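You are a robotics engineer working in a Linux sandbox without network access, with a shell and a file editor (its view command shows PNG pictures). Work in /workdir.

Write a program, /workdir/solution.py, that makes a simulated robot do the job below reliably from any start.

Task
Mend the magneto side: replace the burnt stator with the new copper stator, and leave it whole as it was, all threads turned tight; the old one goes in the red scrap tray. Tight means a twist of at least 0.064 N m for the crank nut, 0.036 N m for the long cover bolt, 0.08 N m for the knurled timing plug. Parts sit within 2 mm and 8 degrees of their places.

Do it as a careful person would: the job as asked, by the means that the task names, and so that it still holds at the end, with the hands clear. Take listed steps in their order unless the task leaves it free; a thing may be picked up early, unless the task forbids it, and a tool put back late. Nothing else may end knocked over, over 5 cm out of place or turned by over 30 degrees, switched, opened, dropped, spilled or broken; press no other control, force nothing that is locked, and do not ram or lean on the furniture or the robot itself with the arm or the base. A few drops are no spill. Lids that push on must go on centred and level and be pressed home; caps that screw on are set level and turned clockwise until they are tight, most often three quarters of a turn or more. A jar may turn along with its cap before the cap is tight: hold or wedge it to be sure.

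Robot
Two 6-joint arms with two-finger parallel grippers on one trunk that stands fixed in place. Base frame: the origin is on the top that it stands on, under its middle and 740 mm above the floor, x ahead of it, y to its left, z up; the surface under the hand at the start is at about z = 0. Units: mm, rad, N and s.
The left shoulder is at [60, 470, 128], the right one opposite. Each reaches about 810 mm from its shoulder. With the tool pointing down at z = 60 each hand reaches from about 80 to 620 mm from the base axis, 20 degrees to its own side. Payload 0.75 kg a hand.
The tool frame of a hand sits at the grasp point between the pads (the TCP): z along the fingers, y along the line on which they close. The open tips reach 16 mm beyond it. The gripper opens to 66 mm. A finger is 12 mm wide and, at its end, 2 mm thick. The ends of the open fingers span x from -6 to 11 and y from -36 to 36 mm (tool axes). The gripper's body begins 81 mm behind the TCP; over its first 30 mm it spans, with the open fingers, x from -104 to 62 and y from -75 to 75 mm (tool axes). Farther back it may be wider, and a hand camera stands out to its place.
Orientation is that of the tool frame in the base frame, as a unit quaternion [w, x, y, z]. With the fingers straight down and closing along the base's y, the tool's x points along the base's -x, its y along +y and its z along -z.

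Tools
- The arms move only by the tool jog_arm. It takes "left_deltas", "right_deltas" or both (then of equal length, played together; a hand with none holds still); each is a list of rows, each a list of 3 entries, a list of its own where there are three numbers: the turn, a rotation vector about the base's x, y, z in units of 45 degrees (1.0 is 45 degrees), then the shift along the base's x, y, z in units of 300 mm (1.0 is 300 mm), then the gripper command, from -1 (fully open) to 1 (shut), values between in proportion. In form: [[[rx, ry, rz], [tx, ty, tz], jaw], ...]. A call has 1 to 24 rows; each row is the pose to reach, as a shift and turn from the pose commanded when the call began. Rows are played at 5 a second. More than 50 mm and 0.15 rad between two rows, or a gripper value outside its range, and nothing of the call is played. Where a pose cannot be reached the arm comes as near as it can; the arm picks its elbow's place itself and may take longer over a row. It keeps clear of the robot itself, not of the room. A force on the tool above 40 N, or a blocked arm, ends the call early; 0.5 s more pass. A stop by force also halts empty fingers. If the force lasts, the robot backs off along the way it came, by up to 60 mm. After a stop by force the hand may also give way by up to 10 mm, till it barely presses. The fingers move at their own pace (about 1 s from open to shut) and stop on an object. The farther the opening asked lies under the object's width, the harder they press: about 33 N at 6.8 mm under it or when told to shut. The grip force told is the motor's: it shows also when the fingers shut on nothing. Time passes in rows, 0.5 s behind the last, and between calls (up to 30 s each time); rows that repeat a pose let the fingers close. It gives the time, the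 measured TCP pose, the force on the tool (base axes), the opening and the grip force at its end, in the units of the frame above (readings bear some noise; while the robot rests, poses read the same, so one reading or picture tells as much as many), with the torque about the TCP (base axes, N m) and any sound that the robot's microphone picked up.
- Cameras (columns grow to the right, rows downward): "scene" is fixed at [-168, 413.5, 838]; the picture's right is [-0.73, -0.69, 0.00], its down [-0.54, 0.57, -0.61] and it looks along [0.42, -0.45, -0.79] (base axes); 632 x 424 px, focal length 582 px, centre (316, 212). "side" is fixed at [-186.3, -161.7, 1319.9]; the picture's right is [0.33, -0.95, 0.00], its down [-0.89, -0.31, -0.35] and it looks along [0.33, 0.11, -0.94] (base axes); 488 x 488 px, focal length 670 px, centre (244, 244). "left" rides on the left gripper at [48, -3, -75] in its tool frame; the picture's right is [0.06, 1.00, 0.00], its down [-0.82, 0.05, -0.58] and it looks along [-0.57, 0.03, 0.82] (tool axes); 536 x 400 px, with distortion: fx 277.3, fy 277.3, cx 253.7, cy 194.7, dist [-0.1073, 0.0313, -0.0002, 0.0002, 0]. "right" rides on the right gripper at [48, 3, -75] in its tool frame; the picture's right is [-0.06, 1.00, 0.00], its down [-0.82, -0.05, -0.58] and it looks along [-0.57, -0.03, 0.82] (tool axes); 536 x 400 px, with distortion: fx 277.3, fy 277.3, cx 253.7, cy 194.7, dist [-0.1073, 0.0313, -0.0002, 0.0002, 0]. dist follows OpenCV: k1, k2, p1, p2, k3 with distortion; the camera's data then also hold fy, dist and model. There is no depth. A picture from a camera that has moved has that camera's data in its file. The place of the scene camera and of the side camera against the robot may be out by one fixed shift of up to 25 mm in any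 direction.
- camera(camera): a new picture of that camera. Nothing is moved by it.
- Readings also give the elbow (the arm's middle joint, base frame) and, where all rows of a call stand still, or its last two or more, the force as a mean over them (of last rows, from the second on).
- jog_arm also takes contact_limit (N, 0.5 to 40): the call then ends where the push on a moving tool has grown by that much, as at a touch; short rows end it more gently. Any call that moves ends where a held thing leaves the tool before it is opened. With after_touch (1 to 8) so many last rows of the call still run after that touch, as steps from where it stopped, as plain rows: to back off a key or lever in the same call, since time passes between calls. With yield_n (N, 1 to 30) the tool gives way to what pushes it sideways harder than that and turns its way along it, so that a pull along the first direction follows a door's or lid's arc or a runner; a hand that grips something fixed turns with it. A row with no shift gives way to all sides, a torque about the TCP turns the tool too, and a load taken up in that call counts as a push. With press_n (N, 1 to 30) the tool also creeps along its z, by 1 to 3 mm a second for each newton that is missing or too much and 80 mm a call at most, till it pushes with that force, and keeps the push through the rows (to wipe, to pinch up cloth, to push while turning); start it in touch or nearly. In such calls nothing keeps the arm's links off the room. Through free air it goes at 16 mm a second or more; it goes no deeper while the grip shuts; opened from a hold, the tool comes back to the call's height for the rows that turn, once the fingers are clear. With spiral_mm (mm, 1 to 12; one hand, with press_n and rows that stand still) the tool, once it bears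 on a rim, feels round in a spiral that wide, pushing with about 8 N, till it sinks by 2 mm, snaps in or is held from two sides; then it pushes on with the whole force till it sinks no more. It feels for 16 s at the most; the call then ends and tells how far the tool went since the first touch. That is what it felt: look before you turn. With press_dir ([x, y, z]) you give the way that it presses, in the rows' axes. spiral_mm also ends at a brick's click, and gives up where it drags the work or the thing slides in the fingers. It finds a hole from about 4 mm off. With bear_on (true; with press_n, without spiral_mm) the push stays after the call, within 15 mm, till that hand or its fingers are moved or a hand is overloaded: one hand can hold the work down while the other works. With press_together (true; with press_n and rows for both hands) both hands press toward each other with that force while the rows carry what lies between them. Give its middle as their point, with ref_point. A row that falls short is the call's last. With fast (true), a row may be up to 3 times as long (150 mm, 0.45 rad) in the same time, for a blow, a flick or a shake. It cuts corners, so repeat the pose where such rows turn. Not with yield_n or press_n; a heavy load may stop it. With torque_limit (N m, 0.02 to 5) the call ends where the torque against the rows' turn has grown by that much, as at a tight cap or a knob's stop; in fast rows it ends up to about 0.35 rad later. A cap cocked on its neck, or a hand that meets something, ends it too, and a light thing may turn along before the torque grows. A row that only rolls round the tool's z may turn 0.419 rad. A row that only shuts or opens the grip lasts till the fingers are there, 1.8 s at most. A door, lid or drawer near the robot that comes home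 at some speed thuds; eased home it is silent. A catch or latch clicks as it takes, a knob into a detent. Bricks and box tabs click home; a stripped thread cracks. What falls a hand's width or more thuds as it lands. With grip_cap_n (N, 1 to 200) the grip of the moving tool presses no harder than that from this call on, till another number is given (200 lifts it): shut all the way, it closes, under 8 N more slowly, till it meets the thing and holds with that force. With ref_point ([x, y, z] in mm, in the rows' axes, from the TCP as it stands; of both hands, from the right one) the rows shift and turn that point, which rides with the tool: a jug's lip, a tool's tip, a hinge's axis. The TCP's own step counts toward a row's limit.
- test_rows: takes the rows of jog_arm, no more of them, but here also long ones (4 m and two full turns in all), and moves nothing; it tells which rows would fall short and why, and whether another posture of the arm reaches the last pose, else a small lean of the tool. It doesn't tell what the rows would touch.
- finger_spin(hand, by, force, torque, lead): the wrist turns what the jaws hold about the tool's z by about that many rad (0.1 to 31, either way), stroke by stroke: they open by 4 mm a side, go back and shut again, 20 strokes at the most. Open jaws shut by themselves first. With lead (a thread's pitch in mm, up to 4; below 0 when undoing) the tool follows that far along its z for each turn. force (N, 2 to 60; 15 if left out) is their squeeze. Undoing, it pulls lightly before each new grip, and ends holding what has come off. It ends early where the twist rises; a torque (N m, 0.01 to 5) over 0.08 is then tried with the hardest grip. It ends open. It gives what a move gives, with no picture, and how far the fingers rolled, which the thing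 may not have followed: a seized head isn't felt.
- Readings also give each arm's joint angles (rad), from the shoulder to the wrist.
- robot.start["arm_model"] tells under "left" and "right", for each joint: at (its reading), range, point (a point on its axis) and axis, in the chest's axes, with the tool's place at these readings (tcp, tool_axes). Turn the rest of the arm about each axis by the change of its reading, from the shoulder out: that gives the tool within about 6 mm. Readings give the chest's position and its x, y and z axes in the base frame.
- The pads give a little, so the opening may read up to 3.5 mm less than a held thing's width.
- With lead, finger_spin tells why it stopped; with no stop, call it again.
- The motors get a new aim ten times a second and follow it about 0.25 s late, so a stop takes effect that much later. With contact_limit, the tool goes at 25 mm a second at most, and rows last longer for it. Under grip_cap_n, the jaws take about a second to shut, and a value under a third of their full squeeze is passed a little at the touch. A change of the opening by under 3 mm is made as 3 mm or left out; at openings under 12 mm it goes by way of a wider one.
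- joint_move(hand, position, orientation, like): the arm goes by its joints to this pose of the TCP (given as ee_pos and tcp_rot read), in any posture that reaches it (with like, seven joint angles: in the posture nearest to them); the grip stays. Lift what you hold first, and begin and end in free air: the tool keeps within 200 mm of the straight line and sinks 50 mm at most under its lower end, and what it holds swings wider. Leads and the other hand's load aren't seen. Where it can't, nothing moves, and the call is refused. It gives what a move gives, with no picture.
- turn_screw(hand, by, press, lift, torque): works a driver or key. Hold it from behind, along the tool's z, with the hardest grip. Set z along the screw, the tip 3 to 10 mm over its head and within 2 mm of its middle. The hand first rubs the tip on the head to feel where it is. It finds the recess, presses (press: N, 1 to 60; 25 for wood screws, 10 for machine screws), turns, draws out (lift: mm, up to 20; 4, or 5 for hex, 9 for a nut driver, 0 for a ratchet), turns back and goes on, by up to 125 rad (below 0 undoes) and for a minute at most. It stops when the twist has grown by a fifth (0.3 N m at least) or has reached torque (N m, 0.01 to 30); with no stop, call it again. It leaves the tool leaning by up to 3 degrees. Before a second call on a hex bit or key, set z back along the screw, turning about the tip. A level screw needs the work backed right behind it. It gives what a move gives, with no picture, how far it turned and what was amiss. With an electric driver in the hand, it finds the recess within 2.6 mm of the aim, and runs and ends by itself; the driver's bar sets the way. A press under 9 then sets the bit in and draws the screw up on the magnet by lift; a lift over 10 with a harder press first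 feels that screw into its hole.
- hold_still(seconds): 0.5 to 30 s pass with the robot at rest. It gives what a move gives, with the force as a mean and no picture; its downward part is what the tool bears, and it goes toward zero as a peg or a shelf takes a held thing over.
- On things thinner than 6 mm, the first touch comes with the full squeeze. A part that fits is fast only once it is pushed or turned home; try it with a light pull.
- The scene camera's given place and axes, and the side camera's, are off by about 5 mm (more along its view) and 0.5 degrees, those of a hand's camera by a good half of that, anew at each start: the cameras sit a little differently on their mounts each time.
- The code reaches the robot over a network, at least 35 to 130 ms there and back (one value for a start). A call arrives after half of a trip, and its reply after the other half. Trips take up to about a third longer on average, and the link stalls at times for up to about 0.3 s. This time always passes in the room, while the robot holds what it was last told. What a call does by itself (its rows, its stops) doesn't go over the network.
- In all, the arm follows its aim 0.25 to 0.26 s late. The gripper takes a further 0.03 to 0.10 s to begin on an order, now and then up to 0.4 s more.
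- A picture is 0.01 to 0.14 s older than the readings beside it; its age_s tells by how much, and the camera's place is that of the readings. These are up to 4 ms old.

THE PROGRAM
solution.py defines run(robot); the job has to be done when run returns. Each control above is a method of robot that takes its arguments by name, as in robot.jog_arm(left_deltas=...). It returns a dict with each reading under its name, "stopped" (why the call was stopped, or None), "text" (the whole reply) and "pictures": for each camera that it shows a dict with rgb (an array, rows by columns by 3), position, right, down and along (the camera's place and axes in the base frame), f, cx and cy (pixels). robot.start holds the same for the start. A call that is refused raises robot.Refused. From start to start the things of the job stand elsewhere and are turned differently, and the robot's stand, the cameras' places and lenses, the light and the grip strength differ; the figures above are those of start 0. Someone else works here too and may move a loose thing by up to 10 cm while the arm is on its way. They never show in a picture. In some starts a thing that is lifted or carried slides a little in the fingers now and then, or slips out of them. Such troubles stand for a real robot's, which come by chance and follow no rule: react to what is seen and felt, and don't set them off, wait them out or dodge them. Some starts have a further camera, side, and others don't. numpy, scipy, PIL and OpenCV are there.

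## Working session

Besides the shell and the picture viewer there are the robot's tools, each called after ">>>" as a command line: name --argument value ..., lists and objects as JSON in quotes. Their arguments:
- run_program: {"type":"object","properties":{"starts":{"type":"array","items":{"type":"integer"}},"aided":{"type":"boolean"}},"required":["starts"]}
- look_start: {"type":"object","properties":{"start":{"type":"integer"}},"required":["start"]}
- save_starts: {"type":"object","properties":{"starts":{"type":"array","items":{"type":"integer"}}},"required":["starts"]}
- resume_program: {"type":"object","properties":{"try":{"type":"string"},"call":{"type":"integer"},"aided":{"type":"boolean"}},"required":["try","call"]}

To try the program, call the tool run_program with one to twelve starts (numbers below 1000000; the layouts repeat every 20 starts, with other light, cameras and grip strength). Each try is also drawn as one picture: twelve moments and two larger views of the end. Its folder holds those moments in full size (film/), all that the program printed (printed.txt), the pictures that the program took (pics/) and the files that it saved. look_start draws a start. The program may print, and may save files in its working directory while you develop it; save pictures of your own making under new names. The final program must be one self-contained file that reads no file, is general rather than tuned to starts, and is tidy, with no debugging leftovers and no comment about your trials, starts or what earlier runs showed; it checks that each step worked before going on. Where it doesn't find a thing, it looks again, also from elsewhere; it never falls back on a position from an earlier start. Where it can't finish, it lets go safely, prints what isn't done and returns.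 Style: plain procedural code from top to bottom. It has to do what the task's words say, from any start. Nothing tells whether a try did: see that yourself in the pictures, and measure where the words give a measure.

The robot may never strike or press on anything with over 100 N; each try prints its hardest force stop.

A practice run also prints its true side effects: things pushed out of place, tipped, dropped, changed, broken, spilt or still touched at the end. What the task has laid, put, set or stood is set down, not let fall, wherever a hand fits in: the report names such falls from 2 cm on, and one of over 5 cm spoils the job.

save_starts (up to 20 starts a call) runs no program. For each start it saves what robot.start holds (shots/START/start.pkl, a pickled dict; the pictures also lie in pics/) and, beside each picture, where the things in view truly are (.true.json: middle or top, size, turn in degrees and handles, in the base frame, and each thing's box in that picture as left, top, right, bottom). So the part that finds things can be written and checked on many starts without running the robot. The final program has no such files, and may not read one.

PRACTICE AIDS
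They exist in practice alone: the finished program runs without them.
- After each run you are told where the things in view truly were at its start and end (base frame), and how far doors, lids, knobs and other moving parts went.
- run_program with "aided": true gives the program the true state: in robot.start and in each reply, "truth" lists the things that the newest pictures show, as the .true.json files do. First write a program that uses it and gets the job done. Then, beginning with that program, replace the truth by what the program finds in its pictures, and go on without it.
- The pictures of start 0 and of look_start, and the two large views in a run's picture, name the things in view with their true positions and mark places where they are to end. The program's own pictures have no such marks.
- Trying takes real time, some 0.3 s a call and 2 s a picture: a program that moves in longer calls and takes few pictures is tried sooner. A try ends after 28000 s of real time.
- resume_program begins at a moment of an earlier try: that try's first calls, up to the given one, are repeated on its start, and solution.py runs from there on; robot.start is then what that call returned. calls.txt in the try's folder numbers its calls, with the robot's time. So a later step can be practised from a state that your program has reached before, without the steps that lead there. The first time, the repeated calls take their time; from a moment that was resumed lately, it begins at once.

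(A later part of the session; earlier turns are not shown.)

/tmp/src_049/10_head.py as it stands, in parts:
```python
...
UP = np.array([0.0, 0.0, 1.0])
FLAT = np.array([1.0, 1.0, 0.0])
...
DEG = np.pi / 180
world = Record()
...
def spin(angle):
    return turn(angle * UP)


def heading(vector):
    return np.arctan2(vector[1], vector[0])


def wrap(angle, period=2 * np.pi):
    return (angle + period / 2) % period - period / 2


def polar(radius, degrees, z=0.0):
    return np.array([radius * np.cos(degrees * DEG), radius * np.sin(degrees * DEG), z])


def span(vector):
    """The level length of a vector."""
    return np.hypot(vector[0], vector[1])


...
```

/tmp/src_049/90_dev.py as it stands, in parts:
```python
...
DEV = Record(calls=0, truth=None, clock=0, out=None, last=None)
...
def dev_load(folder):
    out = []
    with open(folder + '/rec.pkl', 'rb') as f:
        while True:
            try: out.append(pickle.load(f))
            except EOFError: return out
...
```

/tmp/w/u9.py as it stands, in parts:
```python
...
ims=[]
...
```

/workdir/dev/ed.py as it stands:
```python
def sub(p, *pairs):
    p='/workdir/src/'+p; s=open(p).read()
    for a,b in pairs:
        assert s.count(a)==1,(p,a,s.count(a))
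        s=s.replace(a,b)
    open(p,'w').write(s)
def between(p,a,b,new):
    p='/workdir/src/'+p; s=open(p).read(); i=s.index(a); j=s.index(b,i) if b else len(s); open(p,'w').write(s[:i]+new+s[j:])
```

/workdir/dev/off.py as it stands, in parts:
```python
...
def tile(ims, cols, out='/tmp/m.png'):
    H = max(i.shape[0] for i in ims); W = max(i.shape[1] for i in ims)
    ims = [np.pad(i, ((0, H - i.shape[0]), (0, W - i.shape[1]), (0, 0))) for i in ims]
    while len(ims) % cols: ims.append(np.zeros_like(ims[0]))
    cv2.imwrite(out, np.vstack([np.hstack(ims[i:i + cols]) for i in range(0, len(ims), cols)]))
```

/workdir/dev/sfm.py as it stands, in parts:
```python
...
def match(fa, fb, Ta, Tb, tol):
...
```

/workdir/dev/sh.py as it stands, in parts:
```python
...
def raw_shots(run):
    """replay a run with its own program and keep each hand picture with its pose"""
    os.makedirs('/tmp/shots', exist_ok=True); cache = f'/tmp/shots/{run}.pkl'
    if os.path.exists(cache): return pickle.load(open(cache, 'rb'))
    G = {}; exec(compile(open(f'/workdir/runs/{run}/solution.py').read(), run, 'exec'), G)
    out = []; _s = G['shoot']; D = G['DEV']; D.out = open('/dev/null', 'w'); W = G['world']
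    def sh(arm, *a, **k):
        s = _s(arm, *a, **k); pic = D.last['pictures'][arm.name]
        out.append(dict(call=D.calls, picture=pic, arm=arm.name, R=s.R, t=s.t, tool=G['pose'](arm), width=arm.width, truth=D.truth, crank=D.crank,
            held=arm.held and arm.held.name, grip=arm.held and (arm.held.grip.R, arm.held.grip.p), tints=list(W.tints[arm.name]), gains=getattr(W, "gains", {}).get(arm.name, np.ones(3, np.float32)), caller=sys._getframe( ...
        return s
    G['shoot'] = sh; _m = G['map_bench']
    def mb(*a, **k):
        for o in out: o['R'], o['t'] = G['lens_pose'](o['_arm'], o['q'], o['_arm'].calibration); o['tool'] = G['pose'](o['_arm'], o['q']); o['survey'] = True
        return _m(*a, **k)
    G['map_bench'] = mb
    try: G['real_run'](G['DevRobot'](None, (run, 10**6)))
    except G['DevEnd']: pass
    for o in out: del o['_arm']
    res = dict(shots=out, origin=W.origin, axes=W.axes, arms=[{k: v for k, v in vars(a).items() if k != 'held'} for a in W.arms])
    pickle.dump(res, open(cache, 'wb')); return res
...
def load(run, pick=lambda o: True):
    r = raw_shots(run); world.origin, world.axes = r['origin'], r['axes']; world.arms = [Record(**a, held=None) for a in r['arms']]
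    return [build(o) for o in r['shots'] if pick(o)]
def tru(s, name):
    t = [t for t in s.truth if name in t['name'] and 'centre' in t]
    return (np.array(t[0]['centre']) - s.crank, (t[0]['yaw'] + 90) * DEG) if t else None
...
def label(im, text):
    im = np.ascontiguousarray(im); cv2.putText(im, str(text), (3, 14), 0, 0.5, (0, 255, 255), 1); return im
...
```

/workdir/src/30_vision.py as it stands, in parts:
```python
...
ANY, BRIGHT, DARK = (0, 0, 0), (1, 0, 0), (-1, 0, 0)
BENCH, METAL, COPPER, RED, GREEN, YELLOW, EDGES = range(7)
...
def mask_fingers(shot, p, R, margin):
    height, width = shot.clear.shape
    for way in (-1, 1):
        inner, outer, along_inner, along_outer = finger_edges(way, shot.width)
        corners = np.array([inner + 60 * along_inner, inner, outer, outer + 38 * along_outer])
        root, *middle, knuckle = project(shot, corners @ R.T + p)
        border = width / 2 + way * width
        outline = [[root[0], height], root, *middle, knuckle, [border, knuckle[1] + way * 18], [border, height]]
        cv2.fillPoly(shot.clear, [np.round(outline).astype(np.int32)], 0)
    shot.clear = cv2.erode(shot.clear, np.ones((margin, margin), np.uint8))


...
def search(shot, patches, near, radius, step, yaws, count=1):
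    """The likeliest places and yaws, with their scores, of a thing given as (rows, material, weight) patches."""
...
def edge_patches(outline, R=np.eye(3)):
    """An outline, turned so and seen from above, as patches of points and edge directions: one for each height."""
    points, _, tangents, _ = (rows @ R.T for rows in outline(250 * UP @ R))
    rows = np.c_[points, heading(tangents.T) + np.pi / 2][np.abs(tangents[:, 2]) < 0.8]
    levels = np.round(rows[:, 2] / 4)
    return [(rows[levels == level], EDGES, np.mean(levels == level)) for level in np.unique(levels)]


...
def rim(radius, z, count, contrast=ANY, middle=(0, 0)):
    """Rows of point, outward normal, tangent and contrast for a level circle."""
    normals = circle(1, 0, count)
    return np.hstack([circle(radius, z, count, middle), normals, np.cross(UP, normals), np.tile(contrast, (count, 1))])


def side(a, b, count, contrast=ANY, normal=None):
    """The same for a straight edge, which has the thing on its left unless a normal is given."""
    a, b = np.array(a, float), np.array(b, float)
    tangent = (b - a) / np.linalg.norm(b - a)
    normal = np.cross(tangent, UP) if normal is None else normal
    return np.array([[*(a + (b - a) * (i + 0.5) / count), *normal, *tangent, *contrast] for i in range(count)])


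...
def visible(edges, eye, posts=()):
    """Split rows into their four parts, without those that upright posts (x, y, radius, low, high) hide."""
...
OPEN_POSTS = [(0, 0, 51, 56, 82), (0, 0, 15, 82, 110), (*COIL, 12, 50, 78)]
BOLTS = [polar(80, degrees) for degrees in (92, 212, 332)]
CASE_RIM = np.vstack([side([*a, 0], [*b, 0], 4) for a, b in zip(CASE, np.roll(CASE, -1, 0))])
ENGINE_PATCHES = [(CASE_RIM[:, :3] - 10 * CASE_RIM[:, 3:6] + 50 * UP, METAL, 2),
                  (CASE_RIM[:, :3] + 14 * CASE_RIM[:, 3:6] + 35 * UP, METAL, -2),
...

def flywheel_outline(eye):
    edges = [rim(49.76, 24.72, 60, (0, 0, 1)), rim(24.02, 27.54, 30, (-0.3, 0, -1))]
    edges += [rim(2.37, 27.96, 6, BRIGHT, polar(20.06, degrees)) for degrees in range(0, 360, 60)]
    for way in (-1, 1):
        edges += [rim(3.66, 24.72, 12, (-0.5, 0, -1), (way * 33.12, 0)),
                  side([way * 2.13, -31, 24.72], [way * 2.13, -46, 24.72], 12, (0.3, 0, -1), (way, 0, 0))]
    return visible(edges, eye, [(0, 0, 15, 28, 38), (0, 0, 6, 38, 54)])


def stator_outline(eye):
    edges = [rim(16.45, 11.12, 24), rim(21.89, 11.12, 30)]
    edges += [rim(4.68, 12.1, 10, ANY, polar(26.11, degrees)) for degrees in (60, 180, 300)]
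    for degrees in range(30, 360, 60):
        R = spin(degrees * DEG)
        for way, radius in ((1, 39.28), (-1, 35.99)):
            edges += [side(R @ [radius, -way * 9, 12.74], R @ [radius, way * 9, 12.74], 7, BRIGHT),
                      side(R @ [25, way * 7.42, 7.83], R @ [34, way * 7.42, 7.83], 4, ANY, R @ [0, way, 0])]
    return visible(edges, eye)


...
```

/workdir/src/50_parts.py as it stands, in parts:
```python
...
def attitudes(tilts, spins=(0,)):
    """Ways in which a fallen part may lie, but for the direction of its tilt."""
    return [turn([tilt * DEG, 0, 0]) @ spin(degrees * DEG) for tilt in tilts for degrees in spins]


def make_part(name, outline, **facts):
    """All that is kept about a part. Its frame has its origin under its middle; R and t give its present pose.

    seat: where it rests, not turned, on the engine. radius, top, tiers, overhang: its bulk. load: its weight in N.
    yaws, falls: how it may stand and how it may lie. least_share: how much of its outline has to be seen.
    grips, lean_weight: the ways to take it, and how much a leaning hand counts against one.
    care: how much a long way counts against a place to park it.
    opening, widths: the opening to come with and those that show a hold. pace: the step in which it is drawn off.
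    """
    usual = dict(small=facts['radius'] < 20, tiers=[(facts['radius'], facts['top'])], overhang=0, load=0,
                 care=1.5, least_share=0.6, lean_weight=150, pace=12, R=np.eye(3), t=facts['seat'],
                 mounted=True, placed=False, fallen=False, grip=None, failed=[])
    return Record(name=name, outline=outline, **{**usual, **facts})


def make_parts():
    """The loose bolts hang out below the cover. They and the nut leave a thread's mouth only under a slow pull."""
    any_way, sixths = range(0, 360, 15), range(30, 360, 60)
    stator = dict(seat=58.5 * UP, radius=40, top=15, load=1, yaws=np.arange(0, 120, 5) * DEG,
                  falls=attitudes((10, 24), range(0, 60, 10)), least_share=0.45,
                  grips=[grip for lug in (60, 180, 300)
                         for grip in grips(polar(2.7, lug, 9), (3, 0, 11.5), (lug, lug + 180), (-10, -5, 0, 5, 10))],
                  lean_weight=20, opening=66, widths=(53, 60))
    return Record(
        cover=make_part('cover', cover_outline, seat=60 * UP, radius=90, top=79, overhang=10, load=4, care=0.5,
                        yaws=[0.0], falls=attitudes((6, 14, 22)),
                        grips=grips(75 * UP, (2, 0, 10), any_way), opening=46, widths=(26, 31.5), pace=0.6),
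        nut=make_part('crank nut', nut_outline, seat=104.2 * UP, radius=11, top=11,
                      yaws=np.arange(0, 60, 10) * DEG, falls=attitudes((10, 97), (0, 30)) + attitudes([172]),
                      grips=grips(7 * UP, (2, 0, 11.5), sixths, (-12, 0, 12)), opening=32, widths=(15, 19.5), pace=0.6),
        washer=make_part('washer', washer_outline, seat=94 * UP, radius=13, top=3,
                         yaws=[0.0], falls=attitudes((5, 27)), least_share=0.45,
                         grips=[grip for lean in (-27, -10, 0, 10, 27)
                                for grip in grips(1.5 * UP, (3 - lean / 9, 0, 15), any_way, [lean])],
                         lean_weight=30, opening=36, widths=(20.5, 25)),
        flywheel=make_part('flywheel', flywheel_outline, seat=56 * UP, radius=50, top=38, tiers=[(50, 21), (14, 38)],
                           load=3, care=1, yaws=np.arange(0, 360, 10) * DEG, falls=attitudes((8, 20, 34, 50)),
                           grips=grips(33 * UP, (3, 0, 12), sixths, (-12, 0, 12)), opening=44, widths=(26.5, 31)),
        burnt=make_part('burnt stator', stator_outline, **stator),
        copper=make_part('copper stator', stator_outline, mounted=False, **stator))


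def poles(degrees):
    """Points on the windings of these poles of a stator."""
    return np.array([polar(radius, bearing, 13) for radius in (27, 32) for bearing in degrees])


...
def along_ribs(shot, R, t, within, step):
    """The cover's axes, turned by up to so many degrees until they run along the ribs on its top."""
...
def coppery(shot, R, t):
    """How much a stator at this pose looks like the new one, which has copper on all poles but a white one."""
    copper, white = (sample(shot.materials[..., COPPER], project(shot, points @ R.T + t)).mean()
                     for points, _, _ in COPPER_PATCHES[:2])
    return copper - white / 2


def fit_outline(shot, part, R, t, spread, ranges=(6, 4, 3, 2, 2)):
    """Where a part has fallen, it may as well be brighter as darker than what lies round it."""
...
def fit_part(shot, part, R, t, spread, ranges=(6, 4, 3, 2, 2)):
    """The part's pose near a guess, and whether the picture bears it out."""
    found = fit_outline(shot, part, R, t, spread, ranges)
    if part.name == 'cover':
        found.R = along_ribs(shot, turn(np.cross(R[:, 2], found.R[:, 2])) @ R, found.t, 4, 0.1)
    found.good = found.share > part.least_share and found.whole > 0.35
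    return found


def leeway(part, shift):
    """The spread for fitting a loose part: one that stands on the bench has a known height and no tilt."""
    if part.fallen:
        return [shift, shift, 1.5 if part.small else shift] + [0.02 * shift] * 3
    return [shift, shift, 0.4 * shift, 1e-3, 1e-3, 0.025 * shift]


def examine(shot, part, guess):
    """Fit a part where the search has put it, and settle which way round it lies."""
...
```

```bash
cd /workdir; cat > /tmp/w/e.py <<'E'
exec(open('/workdir/dev/ed.py').read())
sub('30_vision.py',('''def stator_outline(eye):
    edges = [rim(16.45, 11.12, 24), rim(21.89, 11.12, 30)]
    edges += [rim(4.68, 12.1, 10, ANY, polar(26.11, degrees)) for degrees in (60, 180, 300)]
''','''def lugs_outline(eye):
    return visible([rim(4.68, 12.1, 16, ANY, lug) for lug in LUGS], eye)


def stator_outline(eye):
    edges = [rim(16.45, 11.12, 24), rim(21.89, 11.12, 30)] + [rim(4.68, 12.1, 10, ANY, lug) for lug in LUGS]
'''),('''BOLTS = [polar(80, degrees) for degrees in (92, 212, 332)]
''','''BOLTS = [polar(80, degrees) for degrees in (92, 212, 332)]
LUGS = [polar(26.11, degrees) for degrees in (60, 180, 300)]
'''))
sub('50_parts.py',('''    """Points on the windings of these poles of a stator."""
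    return np.array([polar(radius, bearing, 13) for radius in (27, 32) for bearing in degrees])
''','''    """Points on the windings of these poles of a stator, spread so that no glint covers them all."""
    return np.array([spin(bearing * DEG) @ [x, y, 12] for x in (27, 32) for y in (-4, 0, 4) for bearing in degrees])
'''),('''    if part.name == 'cover':
        R = along_ribs(shot, R, t, 90, 1)
        R = max(R, R @ spin(np.pi),
                key=lambda R: search(shot, edge_patches(loose_heads_outline, R), t, 3, 1, [0])[0].score)
    elif not part.small:
        R = max((found.R @ spin(yaw) for yaw in part.yaws),
                key=lambda R: fit_outline(shot, part, R, t, spread, (3, 2)).count)
''','''    if part.name == 'cover':
        R = along_ribs(shot, R, t, 90, 1)
    elif not part.small:
        R = max((found.R @ spin(yaw) for yaw in part.yaws),
                key=lambda R: fit_outline(shot, part, R, t, spread, (3, 2)).count)
    if part.mark:
        R = max(R, R @ spin(np.pi), key=lambda R: search(shot, edge_patches(part.mark, R), t, 3, 1, [0])[0].score)
'''),("    yaws, falls: how it may stand and how it may lie. least_share: how much of its outline has to be seen.\n",
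"    yaws, falls: how it may stand and how it may lie. least_share: how much of its outline has to be seen.\n    mark: the outline of what tells its pose from that half a turn on.\n"),
("care=1.5, least_share=0.6, lean_weight=150, pace=12, R","care=1.5, least_share=0.6, mark=None, lean_weight=150, pace=12, R"),
("least_share=0.45,\n                  grips=[grip for lug","least_share=0.45, mark=lugs_outline,\n                  grips=[grip for lug"),
("yaws=[0.0], falls=attitudes((6, 14, 22)),","yaws=[0.0], falls=attitudes((6, 14, 22)), mark=loose_heads_outline,"),
("care=1, yaws=np.arange(0, 360, 10) * DEG, falls=attitudes((8, 20, 34, 50)),","care=1, yaws=np.arange(0, 360, 10) * DEG, falls=attitudes((8, 20, 34, 50)),\n                           mark=stripe_outline,"))
sub('30_vision.py',('''def flywheel_outline(eye):
''','''STRIPE = [side([way * 2.13, -31, 24.72], [way * 2.13, -46, 24.72], 12, (0.3, 0, -1), (way, 0, 0)) for way in (-1, 1)]


def stripe_outline(eye):
    return visible(STRIPE, eye)


def flywheel_outline(eye):
'''),('''    for way in (-1, 1):
        edges += [rim(3.66, 24.72, 12, (-0.5, 0, -1), (way * 33.12, 0)),
                  side([way * 2.13, -31, 24.72], [way * 2.13, -46, 24.72], 12, (0.3, 0, -1), (way, 0, 0))]
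    return visible(edges, eye, [''','''    edges += [rim(3.66, 24.72, 12, (-0.5, 0, -1), (way * 33.12, 0)) for way in (-1, 1)]
    return visible(edges + STRIPE, eye, ['''))
E
python /tmp/w/e.py; cat > /tmp/w/a.py <<'E'
exec(open('/workdir/dev/sh.py').read()); DEV.out=open('/dev/null','w')
out=[]
for f in sorted(glob.glob('/tmp/shots/0[35]*.pkl')):
    run=os.path.basename(f)[:-4]
    if run[:3] not in ('056','035','036'): continue
    S=load(run,lambda o:not o.get('survey') and not o['held'] and o['caller'] in ('look_at','deliver') and o['truth'])
    world.parts=P=make_parts()
    for s in S:
        for name,part in (('copper',P.copper),('burnt',P.burnt),('flywheel',P.flywheel),('magneto cover',P.cover)):
            T=tru(s,name)
            if not T or T[0][2]>40 or span(T[0]-s.t)>150: continue
            t=T[0]*FLAT+(4*UP if name=='burnt' else 0)+(spin(T[1])@[1,-8.5,0] if 'cover' in name else 0); fo=fit_outline(s,part,spin(T[1]),t,leeway(part,5))
            if fo.whole<0.55: continue
            R0=spin(T[1]) if 'cover' in name else fo.R
            e=[search(s,edge_patches(part.mark,R),fo.t,3,1,[0])[0].score for R in (R0,R0@spin(np.pi))]
            n=[fit_outline(s,part,R,fo.t,leeway(part,5),(3,2)).count for R in (R0,R0@spin(np.pi))]
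            g=examine(s,part,Record(R=R0@spin(np.pi),t=fo.t)); err=wrap(heading(g.R[:,0])-T[1],2*np.pi/3 if name=='burnt' else 2*np.pi)/DEG
            out.append((name,e[0],e[0]-e[1],n[0]-n[1],abs(err),g.good,coppery(s,g.R,g.t)))
            if abs(err)>5 or not g.good: print(run,s.call,name,np.round(out[-1][1:],2))
for name in ('copper','burnt','flywheel','magneto cover'):
    a=np.array([o[1:] for o in out if o[0]==name],float); print(name,len(a))
    for i,k in enumerate('edge edgemargin count err good coppery'.split()): print('  ',k,np.round(np.percentile(a[:,i],[0,5,50,100]),2))
E
python /tmp/w/a.py | head -50
```

```text
copper 29
   edge [0.46 0.49 0.58 0.65]
   edgemargin [0.24 0.27 0.37 0.48]
   count [-4. -1.  5. 17.]
   err [0.02 0.03 0.46 1.24]
   good [1. 1. 1. 1.]
   coppery [0.88 0.9  0.98 1.  ]
burnt 12
   edge [0.46 0.49 0.65 0.72]
   edgemargin [0.26 0.27 0.48 0.55]
   count [-6.  -4.9  2.  11. ]
   err [0.04 0.05 0.41 0.78]
   good [1. 1. 1. 1.]
   coppery [0. 0. 0. 0.]
flywheel 24
   edge [0.92 0.95 0.98 0.99]
   edgemargin [0.71 0.74 0.83 1.03]
   count [17.   19.15 23.5  25.  ]
   err [0.08 0.13 0.44 1.2 ]
   good [1. 1. 1. 1.]
   coppery [0. 0. 0. 0.]
magneto cover 22
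   edge [0.3  0.43 0.7  0.88]
   edgemargin [0.22 0.33 0.61 0.79]
   count [0. 0. 0. 0.]
   err [0.  0.  0.3 1. ]
   good [1. 1. 1. 1.]
   coppery [0. 0. 0. 0.]
```

```bash
cd /workdir; cat > /tmp/w/e.py <<'E'
exec(open('/workdir/dev/ed.py').read())
sub('50_parts.py',("falls=attitudes((8, 20, 34, 50)),\n                           mark=stripe_outline,","falls=attitudes((8, 20, 34, 50)),"))
between('30_vision.py','STRIPE = [','def flywheel_outline','')
sub('30_vision.py',('''    edges += [rim(3.66, 24.72, 12, (-0.5, 0, -1), (way * 33.12, 0)) for way in (-1, 1)]
    return visible(edges + STRIPE, eye, [''','''    for way in (-1, 1):
        edges += [rim(3.66, 24.72, 12, (-0.5, 0, -1), (way * 33.12, 0)),
                  side([way * 2.13, -31, 24.72], [way * 2.13, -46, 24.72], 12, (0.3, 0, -1), (way, 0, 0))]
    return visible(edges, eye, ['''))
E
python /tmp/w/e.py; cat > /tmp/w/audit.py <<'E'
import re,glob,sys,numpy as np,collections
D=collections.defaultdict(list); N=r'[-+]?\d+\.?\d*(?:e[-+]?\d+)?'
def nums(s): return [float(x) for x in re.findall(N,s)]
for f in sorted(sum((glob.glob(f'/workdir/runs/{p}_*/log.txt') for p in sys.argv[1:]),[])):
    run=f.split('/')[-2].replace('start',''); last=None
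    for l in open(f):
        m=re.match(r'\[(\d+) \d+\] +(.*)',l)
        if not m: continue
        tag=run+':'+m[1]; b=m[2].split(' T[')[0]; w=b.split(); v=nums(b); name=' '.join(x for x in w[1:3] if x.isalpha() and x!='t')
        add=lambda k,x: D[k].append((x,tag))
        if w[0]=='sight': add('sight count',v[1]); add('sight share',v[2])
        elif w[0]=='lies': add(f'lies {name} shift',np.linalg.norm(v[:3])); add(f'lies {name} turn',np.linalg.norm(v[3:6])); add(f'lies {name} share',v[6]); add(f'lies {name} whole',v[7])
        elif w[0]=='hold': add(f'hold {name} share',v[6])
        elif w[0]=='found': last=name
        elif w[0]=='guess' and w[-1]=='True': add(f'guess {name} share',v[5]); add(f'guess {name} whole',v[6])
        elif w[0]=='again': add(f'again {last} share',v[5]); add(f'again {last} whole',v[6])
        elif w[0]=='tray' and 'copper' in b: add('survey tray',v[3]); add('survey copper',v[7])
        elif w[0]=='tray': add('tray',v[3])
        elif w[0]=='shut': add(f'shut {name}',v[0])
        elif w[0]=='rests': add(f'rests {name}',v[0])
        elif w[0]=='down': add(f'down {name}',v[0])
        elif w[0]=='tight': add(f'left {name}',v[0])
        elif w[0]=='pinch': add('pinch',v[0])
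        elif w[0]=='press': add('press',v[0])
        elif w[0]=='pull': add(f'pull {name} rise',v[1]); add(f'pull {name} undone',v[0])
        elif w[0]=='fingers': add('fingers',v[0])
for k in sorted(D):
    a=sorted(D[k]); x=np.array([p[0] for p in a]); print(f'{k:28s} n{len(x):4d} lo {x[0]:.2f} {x[min(1,len(x)-1)]:.2f} {x[min(2,len(x)-1)]:.2f} ({a[0][1]}) med {np.median(x):.2f} hi {x[-min(2,len(x))]:.2f} {x[-1]:.2f} ({a[-1][1]})')
E
python /tmp/w/audit.py 047 056
```

```text
again burnt stator share     n   4 lo 0.74 0.75 0.81 (047_309:453) med 0.78 hi 0.81 0.82 (056_409:448)
again burnt stator whole     n   4 lo 0.72 0.74 0.81 (047_309:453) med 0.78 hi 0.81 0.82 (056_409:448)
again copper stator share    n  56 lo 0.09 0.18 0.65 (056_411:455) med 0.73 hi 0.86 0.86 (056_402:472)
again copper stator whole    n  56 lo 0.09 0.18 0.63 (056_411:455) med 0.72 hi 0.86 0.86 (056_402:472)
again cover share            n  50 lo 0.79 0.84 0.86 (047_307:700) med 0.95 hi 1.00 1.00 (056_412:678)
again cover whole            n  50 lo 0.50 0.55 0.57 (047_307:700) med 0.67 hi 0.76 0.77 (047_301:782)
again crank nut share        n  46 lo 0.88 0.90 0.92 (047_300:583) med 0.96 hi 1.00 1.00 (056_414:625)
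again crank nut whole        n  46 lo 0.88 0.90 0.92 (047_300:583) med 0.96 hi 1.00 1.00 (056_414:625)
again flywheel share         n  56 lo 0.66 0.70 0.72 (047_302:490) med 0.90 hi 0.98 0.99 (047_301:525)
again flywheel whole         n  56 lo 0.53 0.57 0.58 (047_302:490) med 0.79 hi 0.95 0.95 (047_301:569)
again washer share           n  69 lo 0.00 0.00 0.00 (047_304:571) med 0.86 hi 0.98 0.98 (056_402:568)
again washer whole           n  69 lo 0.00 0.00 0.00 (047_304:571) med 0.86 hi 0.98 0.98 (056_402:568)
down burnt stator            n  24 lo -0.80 -0.70 -0.60 (047_313:475) med 0.20 hi 1.50 1.60 (056_1006:444)
down copper stator           n   1 lo 2.80 2.80 2.80 (047_308:545) med 2.80 hi 2.80 2.80 (047_308:545)
down cover                   n  26 lo -2.00 -1.20 -0.80 (056_405:231) med 0.60 hi 2.10 2.10 (056_402:282)
down crank nut               n  24 lo -3.00 -2.90 -2.60 (056_403:334) med -0.90 hi 0.50 0.50 (056_411:340)
down flywheel                n  26 lo -2.10 -1.50 -1.20 (056_405:367) med -0.10 hi 2.20 2.50 (056_412:392)
down washer                  n  24 lo -2.20 -1.50 -1.40 (047_317:412) med 0.00 hi 1.30 2.00 (056_409:387)
fingers                      n  48 lo 6.00 6.00 6.00 (047_301:33) med 7.00 hi 12.00 12.00 (056_418:47)
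guess burnt stator share     n  28 lo 0.74 0.75 0.76 (047_306:421) med 0.81 hi 0.88 0.88 (056_411:440)
guess burnt stator whole     n  28 lo 0.69 0.75 0.75 (047_306:421) med 0.81 hi 0.88 0.88 (056_411:440)
guess copper stator share    n  31 lo 0.67 0.69 0.71 (056_418:467) med 0.76 hi 0.85 0.86 (056_402:469)
guess copper stator whole    n  31 lo 0.67 0.69 0.71 (056_418:467) med 0.76 hi 0.85 0.86 (056_402:469)
guess cover share            n  25 lo 0.86 0.88 0.89 (047_304:727) med 0.94 hi 0.98 0.98 (056_411:703)
guess cover whole            n  25 lo 0.82 0.87 0.88 (047_304:727) med 0.92 hi 0.96 0.98 (056_1006:685)
guess crank nut share        n  24 lo 0.79 0.82 0.85 (056_402:601) med 0.95 hi 1.00 1.00 (056_409:611)
guess crank nut whole        n  24 lo 0.79 0.82 0.85 (056_402:601) med 0.95 hi 1.00 1.00 (056_409:611)
guess flywheel share         n  29 lo 0.78 0.82 0.83 (047_302:483) med 0.90 hi 0.95 0.95 (056_403:458)
guess flywheel whole         n  29 lo 0.78 0.82 0.83 (047_302:483) med 0.90 hi 0.95 0.95 (056_403:458)
guess washer share           n  41 lo 0.65 0.77 0.79 (047_317:712) med 0.98 hi 1.00 1.00 (056_418:547)
guess washer whole           n  41 lo 0.57 0.61 0.66 (047_317:712) med 0.98 hi 1.00 1.00 (056_418:547)
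hold burnt stator share      n   2 lo 0.59 0.64 0.64 (056_409:459) med 0.61 hi 0.59 0.64 (047_309:460)
hold copper stator share     n  51 lo 0.47 0.52 0.53 (047_308:464) med 0.64 hi 0.72 0.75 (056_402:480)
hold cover share             n  53 lo 0.63 0.79 0.79 (056_411:732) med 0.90 hi 1.00 1.00 (056_1006:707)
hold crank nut share         n  23 lo 0.69 0.73 0.74 (047_307:626) med 1.00 hi 1.00 1.00 (056_418:601)
hold flywheel share          n  53 lo 0.54 0.66 0.67 (047_304:511) med 0.81 hi 0.96 0.96 (047_301:580)
hold washer share            n  27 lo 0.33 0.48 0.61 (047_317:657) med 0.72 hi 0.91 0.96 (056_402:576)
left cover bolt              n  69 lo -0.30 0.10 0.10 (056_415:943) med 0.30 hi 0.80 1.00 (047_309:901)
left crank nut               n  23 lo -0.70 -0.70 -0.60 (047_302:650) med -0.50 hi -0.30 -0.20 (047_313:705)
left timing plug             n  23 lo 0.00 0.00 0.00 (047_300:911) med 0.00 hi 0.00 0.00 (056_418:917)
lies copper stator share     n  25 lo 0.54 0.66 0.70 (047_308:499) med 0.76 hi 0.82 0.83 (056_402:505)
lies copper stator shift     n  25 lo 0.10 0.12 0.14 (047_318:546) med 0.53 hi 1.00 1.02 (056_414:521)
lies copper stator turn      n  25 lo 0.14 0.17 0.23 (047_308:594) med 0.47 hi 0.94 0.96 (056_414:521)
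lies copper stator whole     n  25 lo 0.54 0.64 0.70 (047_308:499) med 0.76 hi 0.82 0.83 (056_402:505)
lies cover share             n  23 lo 0.80 0.80 0.84 (047_304:750) med 0.90 hi 1.00 1.00 (056_403:633)
lies cover shift             n  23 lo 0.26 0.30 0.31 (047_307:717) med 0.65 hi 0.94 1.05 (056_403:633)
lies cover turn              n  23 lo 0.10 0.12 0.13 (056_404:677) med 0.28 hi 0.71 1.41 (047_308:780)
lies cover whole             n  23 lo 0.57 0.57 0.61 (047_304:750) med 0.67 hi 0.71 0.73 (056_403:633)
lies flywheel share          n  24 lo 0.84 0.87 0.87 (056_405:485) med 0.91 hi 0.96 0.96 (056_410:535)
lies flywheel shift          n  24 lo 0.25 0.28 0.29 (047_311:555) med 0.49 hi 0.80 1.00 (056_402:559)
lies flywheel turn           n  24 lo 0.20 0.32 0.32 (047_301:600) med 0.55 hi 4.07 5.97 (047_311:555)
lies flywheel whole          n  24 lo 0.81 0.84 0.84 (056_402:559) med 0.87 hi 0.93 0.94 (047_301:600)
pinch                        n  23 lo 22.00 22.10 22.10 (056_414:610) med 22.30 hi 23.80 23.80 (056_411:584)
press                        n  73 lo 8.00 8.00 8.00 (047_300:490) med 12.00 hi 15.00 18.00 (056_412:500)
pull cover bolt rise         n  72 lo 5.60 6.10 6.20 (047_318:209) med 7.60 hi 10.00 11.80 (056_405:207)
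pull cover bolt undone       n  72 lo 7.10 7.10 7.10 (047_304:189) med 7.70 hi 7.70 7.70 (056_418:253)
pull crank nut rise          n  24 lo 5.80 5.90 6.50 (056_418:352) med 7.40 hi 9.30 9.40 (047_318:393)
pull crank nut undone        n  24 lo 8.60 8.60 8.60 (047_300:344) med 8.60 hi 8.60 8.60 (056_418:352)
rests copper stator          n  25 lo -0.30 0.10 0.10 (047_306:453) med 0.60 hi 1.40 2.20 (047_308:491)
rests cover                  n  26 lo -0.20 -0.10 -0.10 (047_308:775) med 0.05 hi 6.50 8.20 (056_1006:715)
rests crank nut              n  24 lo -0.30 -0.20 -0.10 (056_403:551) med 0.30 hi 4.50 6.00 (047_309:669)
rests flywheel               n  24 lo -0.50 -0.50 -0.40 (047_300:532) med -0.20 hi 0.80 1.40 (047_311:550)
rests washer                 n  23 lo -0.60 -0.60 -0.50 (047_301:630) med -0.30 hi 0.10 0.20 (047_308:658)
shut burnt stator            n  26 lo 56.20 56.30 56.50 (056_409:458) med 56.80 hi 57.70 57.70 (056_409:436)
shut copper stator           n  26 lo 56.40 56.40 56.40 (047_311:487) med 56.65 hi 57.10 57.80 (047_308:459)
shut cover                   n  49 lo 27.60 27.60 27.70 (047_309:264) med 28.00 hi 28.50 28.50 (056_418:683)
shut crank nut               n  47 lo 15.90 16.00 16.00 (056_410:342) med 16.10 hi 18.60 18.60 (047_308:678)
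shut flywheel                n  52 lo 27.10 27.10 27.10 (056_403:368) med 28.50 hi 28.70 28.80 (047_317:425)
shut washer                  n  59 lo 22.00 22.00 22.00 (047_317:357) med 23.40 hi 28.50 28.60 (056_404:363)
sight count                  n 698 lo 51.00 54.00 55.00 (056_418:23) med 159.00 hi 226.00 230.00 (056_414:6)
sight share                  n 698 lo 0.33 0.33 0.33 (047_306:10) med 0.93 hi 1.00 1.00 (056_412:441)
survey copper                n  24 lo 0.48 0.48 0.51 (047_311:64) med 0.68 hi 0.75 0.75 (056_414:64)
survey tray                  n  24 lo 0.51 0.55 0.57 (056_409:50) med 0.92 hi 0.99 0.99 (047_317:50)
tray                         n  48 lo 0.28 0.29 0.32 (056_409:467) med 0.62 hi 0.99 0.99 (056_418:428)
```

```bash
cd /workdir; grep -h "lies flywheel" runs/0{39,47,50,56}_*/log.txt | awk '{print}' | sed 's/.*\] *\[\(.*\)\] \([01]\.[0-9]*\) .*\(T\[.*\)/\1 \3/' | awk '{printf "%s/%s ", $3, $(NF-1)}'; echo; grep -B8 -A2 "lies flywheel" runs/047_start311/log.txt | cut -c1-150; for f in runs/0{47,56}_*/log.txt; do awk -v f=$f '/sight/ && $7<0.55 {print f, $0}' $f; done | cut -c6-130 | head -30
```

```text
0.17/y0 -0.2/y-1 -0.26/y-1 -0.23/y0 -0.21/y-1 -0.71/y-1 -0.48/y-1 0.01/y0 -0.23/y0 -0.04/y0 -0.17/y0 -0.33/y-1 -0.09/y0 0.26/y0 0./y0 -0.34/y-1 -0.23/y-1 -0.25/y0 -0.17/y-1 -5.94/y-6 -4.06/y-4 0.66/y1 -0.32/y-1 -0.7/y-1 -0.01/y0 -0.11/y0 -0.38/y-1 -0.23/y-1 -3.8/y-4 -0.24/y-1 -0.69/y-1 -0.4/y-1 0.33/y0 -0.3/y-1 -0.18/y-1 -0.78/y-1 -0.49/y-1 
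[517 894]  grip [-0.  0. -1.] 150 0.0
[520 899]  again [0.12 0.1  0.24] 0.2 t 0 0.89 0.86
[523 902]  again [-0.23  0.29  0.12] 0.3 t 0 0.83 0.69
[530 911] shut flywheel 28.5 [-158.65 -140.76   45.34] T[-160, -144, 19] y0 t0
[531 911]  hold flywheel [0.39 0.12 0.31] [-0.   -0.   -0.01] 0.85 0.57 T[-160, -144, 19] y0 t0
[535 917]  hold flywheel [-0.22  0.11  0.11] [-0.36 -0.29  0.06] 0.78 0.52 T[0, 0, 138] y-1 t0
[540 924]  over flywheel [  2.22   2.82 134.34] T[0, 0, 108] y-1 t0
[550 937]  rests flywheel 1.4 [  1.94   3.25 102.78] T[0, 0, 75] y-6 t0
[555 942]  lies flywheel [-0.03  0.25 -0.02] [-0.27  0.55 -5.94] 0.9 0.86 T[0, 0, 75] y-6 t0
[555 942] == refit the washer
[560 948]  guess washer [ 111.11 -233.02   -2.82] 0.0 t 0 1.0 1.0 56 True
047_start301/log.txt [23 33] sight right 1 67 0.47 [  0.09 -10.92   9.34] [ 3.51 -1.18  3.31]
047_start306/log.txt [10 12] sight left 2 74 0.33 [-15.39  -8.24  -9.07] [-0.16 -0.76  7.09]
047_start307/log.txt [27 38] sight right 3 85 0.45 [1.63 2.24 4.52] [ 1.06  2.8  -1.96]
047_start308/log.txt [27 37] sight right 3 97 0.54 [3.41 1.28 3.48] [ 1.1   1.53 -1.95]
047_start311/log.txt [23 34] sight right 1 54 0.33 [-9.35 -2.75  8.53] [ 0.52 -1.07  8.  ]
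047_start311/log.txt [29 42] sight right 3 68 0.47 [-12.85  -6.85  -7.59] [-2.09  0.37  6.17]
047_start313/log.txt [10 12] sight left 2 113 0.51 [1.91 2.38 0.02] [-0.4   2.08 -1.47]
047_start317/log.txt [23 30] sight right 1 58 0.45 [ -3.66 -41.94   9.12] [ 0.02 -0.55 17.88]
047_start318/log.txt [27 39] sight right 3 92 0.49 [2.06 0.77 1.45] [ 0.2   2.22 -1.14]
047_start318/log.txt [29 41] sight right 3 58 0.42 [-12.12  -4.05  -2.59] [-0.87 -1.09  6.42]
056_start403/log.txt [27 37] sight right 3 93 0.46 [ 3.23 -0.48 -0.51] [ 0.36  1.83 -2.04]
056_start403/log.txt [29 39] sight right 3 67 0.44 [-5.24 -1.42 -0.8 ] [ 0.74 -2.13  3.95]
056_start404/log.txt [23 32] sight right 1 75 0.49 [ 2.9  -9.7   0.23] [1.03 0.06 1.11]
056_start409/log.txt [27 36] sight right 3 98 0.52 [1.69 0.93 1.33] [-0.03  1.54 -1.37]
056_start410/log.txt [6 8] sight left 0 95 0.46 [31.35 28.95 -2.  ] [  0.75   0.07 -11.63]
056_start410/log.txt [8 10] sight left 0 75 0.45 [26.53 46.    6.36] [ 3.31 -1.91 -7.82]
056_start410/log.txt [10 12] sight left 0 98 0.44 [26.88 29.91  3.18] [ 2.97  0.55 -7.96]
056_start410/log.txt [12 16] sight left 0 92 0.44 [28.83 21.78 -0.98] [  1.6    0.75 -11.35]
056_start410/log.txt [14 18] sight left 0 77 0.46 [28.97 25.43  1.3 ] [  1.09  -0.82 -10.95]
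056_start410/log.txt [16 20] sight left 0 55 0.37 [20.82  7.93  9.57] [-3.82 -0.72 -1.14]
056_start410/log.txt [18 25] sight left 0 67 0.44 [21.37 16.73 -3.35] [-0.59 -1.03 -3.51]
056_start411/log.txt [10 13] sight left 2 109 0.5 [ 0.69  4.07 -2.73] [-0.98  2.37 -1.2 ]
056_start414/log.txt [27 38] sight right 3 60 0.33 [ 9.9  -2.32 -3.84] [-0.95  0.77 -8.2 ]
056_start414/log.txt [29 40] sight right 3 60 0.41 [-8.11 -0.49  4.06] [ 0.45 -1.56  4.34]
056_start415/log.txt [23 33] sight right 1 63 0.45 [ -4.2  -33.6   -1.52] [-0.46  0.61 15.2 ]
056_start415/log.txt [29 41] sight right 3 69 0.49 [-9.6  -2.39 -0.01] [ 0.1  -1.83  5.61]
056_start418/log.txt [23 32] sight right 1 51 0.35 [ -1.24 -20.51   9.67] [1.73 0.13 7.35]
056_start418/log.txt [29 39] sight right 3 56 0.39 [-11.72  -7.63  -8.69] [-2.06 -0.68  6.47]
```

```bash
cd /workdir; head -24 runs/056_start410/log.txt | cut -c1-130; cat > /tmp/w/a.py <<'E'
exec(open('/workdir/dev/sh.py').read())
for run in ('047_start311','047_start313','056_start405','056_start403','056_start404'):
    ys=[]
    for i,(n,k,r) in enumerate(dev_load('/workdir/runs/'+run)):
        if i>480 and n=='camera':
            ys+=[(i,round(t['yaw']+90,1)) for t in r.get('truth',[]) if 'flywheel' in t['name'] and 'centre' in t and t['centre'][2]<80 and t['centre'][2]>70]
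    print(run,ys)
S=load('056_start410',lambda o:o['call']<30); ims=[]
for s in S[:4]:
    ims.append(label(s.rgb[...,::-1],s.call))
for s in S[:4]:
    ims.append(np.uint8(np.dstack([s.materials[...,METAL],s.materials[...,GREEN]+0.5*s.materials[...,BENCH],s.materials[...,YELLOW]]).clip(0,1)*255))
print(world.gains,world.tints)
tile([cv2.resize(i,(450,336)) for i in ims],4,'/tmp/w/c.png')
E
python /tmp/w/a.py
```

```text
[0 0] == survey the bench
[6 8] sight left 0 95 0.46 [31.35 28.95 -2.  ] [  0.75   0.07 -11.63]
[8 10] sight left 0 75 0.45 [26.53 46.    6.36] [ 3.31 -1.91 -7.82]
[10 12] sight left 0 98 0.44 [26.88 29.91  3.18] [ 2.97  0.55 -7.96]
[12 16] sight left 0 92 0.44 [28.83 21.78 -0.98] [  1.6    0.75 -11.35]
[14 18] sight left 0 77 0.46 [28.97 25.43  1.3 ] [  1.09  -0.82 -10.95]
[16 20] sight left 0 55 0.37 [20.82  7.93  9.57] [-3.82 -0.72 -1.14]
[18 25] sight left 0 67 0.44 [21.37 16.73 -3.35] [-0.59 -1.03 -3.51]
[20 29] sight left 0 206 0.93 [23.74 20.09 -7.21] [ 3.85 -2.32 -5.02]
[22 31] sight left 1 184 0.92 [ 1.2  -1.57  1.2 ] [0.06 0.04 0.04]
[24 33] sight left 2 211 0.9 [-0.42 -0.12  0.68] [ 0.19 -0.11 -0.07]
[26 36] sight left 3 196 0.94 [ 0.61  1.25 -0.42] [ 0.12 -0.11  0.17]
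[28 38] sight left 4 173 0.91 [ 0.02 -0.71 -0.3 ] [-0.08 -0.02 -0.01]
[30 41] sight left 5 157 0.94 [ 0.79  0.92 -0.42] [-0.04 -0.16 -0.01]
[32 46] sight left 6 172 0.92 [ 0.14 -0.24  0.08] [-0.01 -0.11 -0.  ]
[32 46] fingers left 7 [-0.06 -0.16 -2.99] [0.02 0.02 0.05]
[35 51] sight right 0 209 0.98 [ 18.28 -22.86  -6.81] [-2.8  -1.1   2.19]
[37 53] sight right 1 163 0.97 [0.06 2.29 0.15] [ 0.03 -0.12 -0.14]
[39 56] sight right 2 170 0.96 [ 1.34  0.91 -0.26] [ 0.06 -0.15 -0.15]
[41 59] sight right 3 183 0.95 [-1.16 -0.6  -0.01] [-0.01  0.14 -0.05]
[43 61] sight right 4 146 0.97 [-0.29  0.36 -0.14] [ 0.04 -0.01  0.14]
[45 64] sight right 5 174 0.92 [-0.18  0.27  0.18] [-0.    0.09 -0.05]
[47 68] sight right 6 192 0.89 [0.03 0.13 0.15] [-0.01 -0.06 -0.06]
[47 68] fingers right 7 [-0.09  0.01  0.45] [0.03 0.01 0.05]
047_start311 [(555, -6.0), (560, -6.0), (564, -6.0), (568, -6.0), (574, -6.0), (605, -6.0), (609, -6.0), (612, -6.0), (615, -6.0), (692, -6.0), (695, -6.0), (699, -6.0), (702, -6.0), (706, -6.0), (729, -6.0)]
047_start313 [(569, -4.0), (574, -4.0), (578, -4.0), (584, -4.0), (587, -4.0), (591, -4.0), (595, -4.0), (604, -4.0), (635, -4.0), (639, -4.0), (646, -4.0), (651, -4.0), (713, -4.0), (716, -4.0), (723, -4.0), (730, -4.0), (734, -4.0), (742, -4.0)]
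056_start405 [(485, -1.0), (491, -1.0), (495, -1.0), (498, -1.0), (503, -1.0), (526, -1.0), (530, -1.0), (533, -1.0), (536, -1.0), (609, -1.0), (629, -1.0), (632, -1.0), (635, -1.0), (638, -1.0), (643, -1.0), (651, -1.0), (654, -1.0), (709, -1.0), (768, -1.0), (819, -1.0)]
056_start403 [(491, -1.0), (496, -1.0), (500, -1.0), (503, -1.0), (508, -1.0), (530, -1.0), (534, -1.0), (537, -1.0), (540, -1.0), (605, -1.0), (608, -1.0), (611, -1.0), (617, -1.0), (621, -1.0), (633, -1.0)]
056_start404 [(527, -4.0), (533, -4.0), (537, -4.0), (540, -4.0), (545, -4.0), (568, -4.0), (572, -4.0), (575, -4.0), (582, -4.0), (648, -4.0), (651, -4.0), (654, -4.0), (659, -4.0), (663, -4.0), (677, -4.0), (680, -4.0), (746, -4.0), (829, -4.0), (886, -4.0)]
{'left': array([1.  , 1.  , 0.99], dtype=float32)} {'left': [(-0.1, -0.17), (np.float32(-0.05464697), np.float32(-0.16126347)), (np.float32(-0.05464697), np.float32(-0.16126347)), (np.float32(-0.048050642), np.float32(-0.1577487)), (np.float32(-0.048050642), np.float32(-0.1577487)), (np.float32(-0.068583965), np.float32(-0.14945555)), (np.float32(-0.068583965), np.float32(-0.14945555)), (np.float32(-0.09364796), np.float32(-0.17169333)), (np.float32(-0.09364796), np.float32(-0.17169333)), (np.float32(-0.07124233), np.float32(-0.17352486)), (np.float32(-0.07124233), np.float32(-0.17352486)), (np.float32(-0.08182621), np.float32(-0.1553359)), (np.float32(-0.08182621), np.float32(-0.1553359)), (np.float32(-0.06778145), np.float32(-0.14095211)), (np.float32(-0.06778145), np.float32(-0.14095211)), (np.float32(-0.059013367), np.float32(-0.16457176)), (np.float32(-0.059013367), np.float32(-0.16457176)), (np.float32(-0.06535578), np.float32(-0.15852833)), (np.float32(-0.06535578), np.float32(-0.15852833)), (np.float32(-0.06903362), np.float32(-0.14935684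)), (np.float32(-0.06903362), np.float32(-0.14935684)), (np.float32(-0.10137844), np.float32(-0.17122793)), (np.float32(-0.10137844), np.float32(-0.17122793)), (np.float32(-0.07288933), np.float32(-0.17460585)), (np.float32(-0.07288933), np.float32(-0.17460585))]}
```

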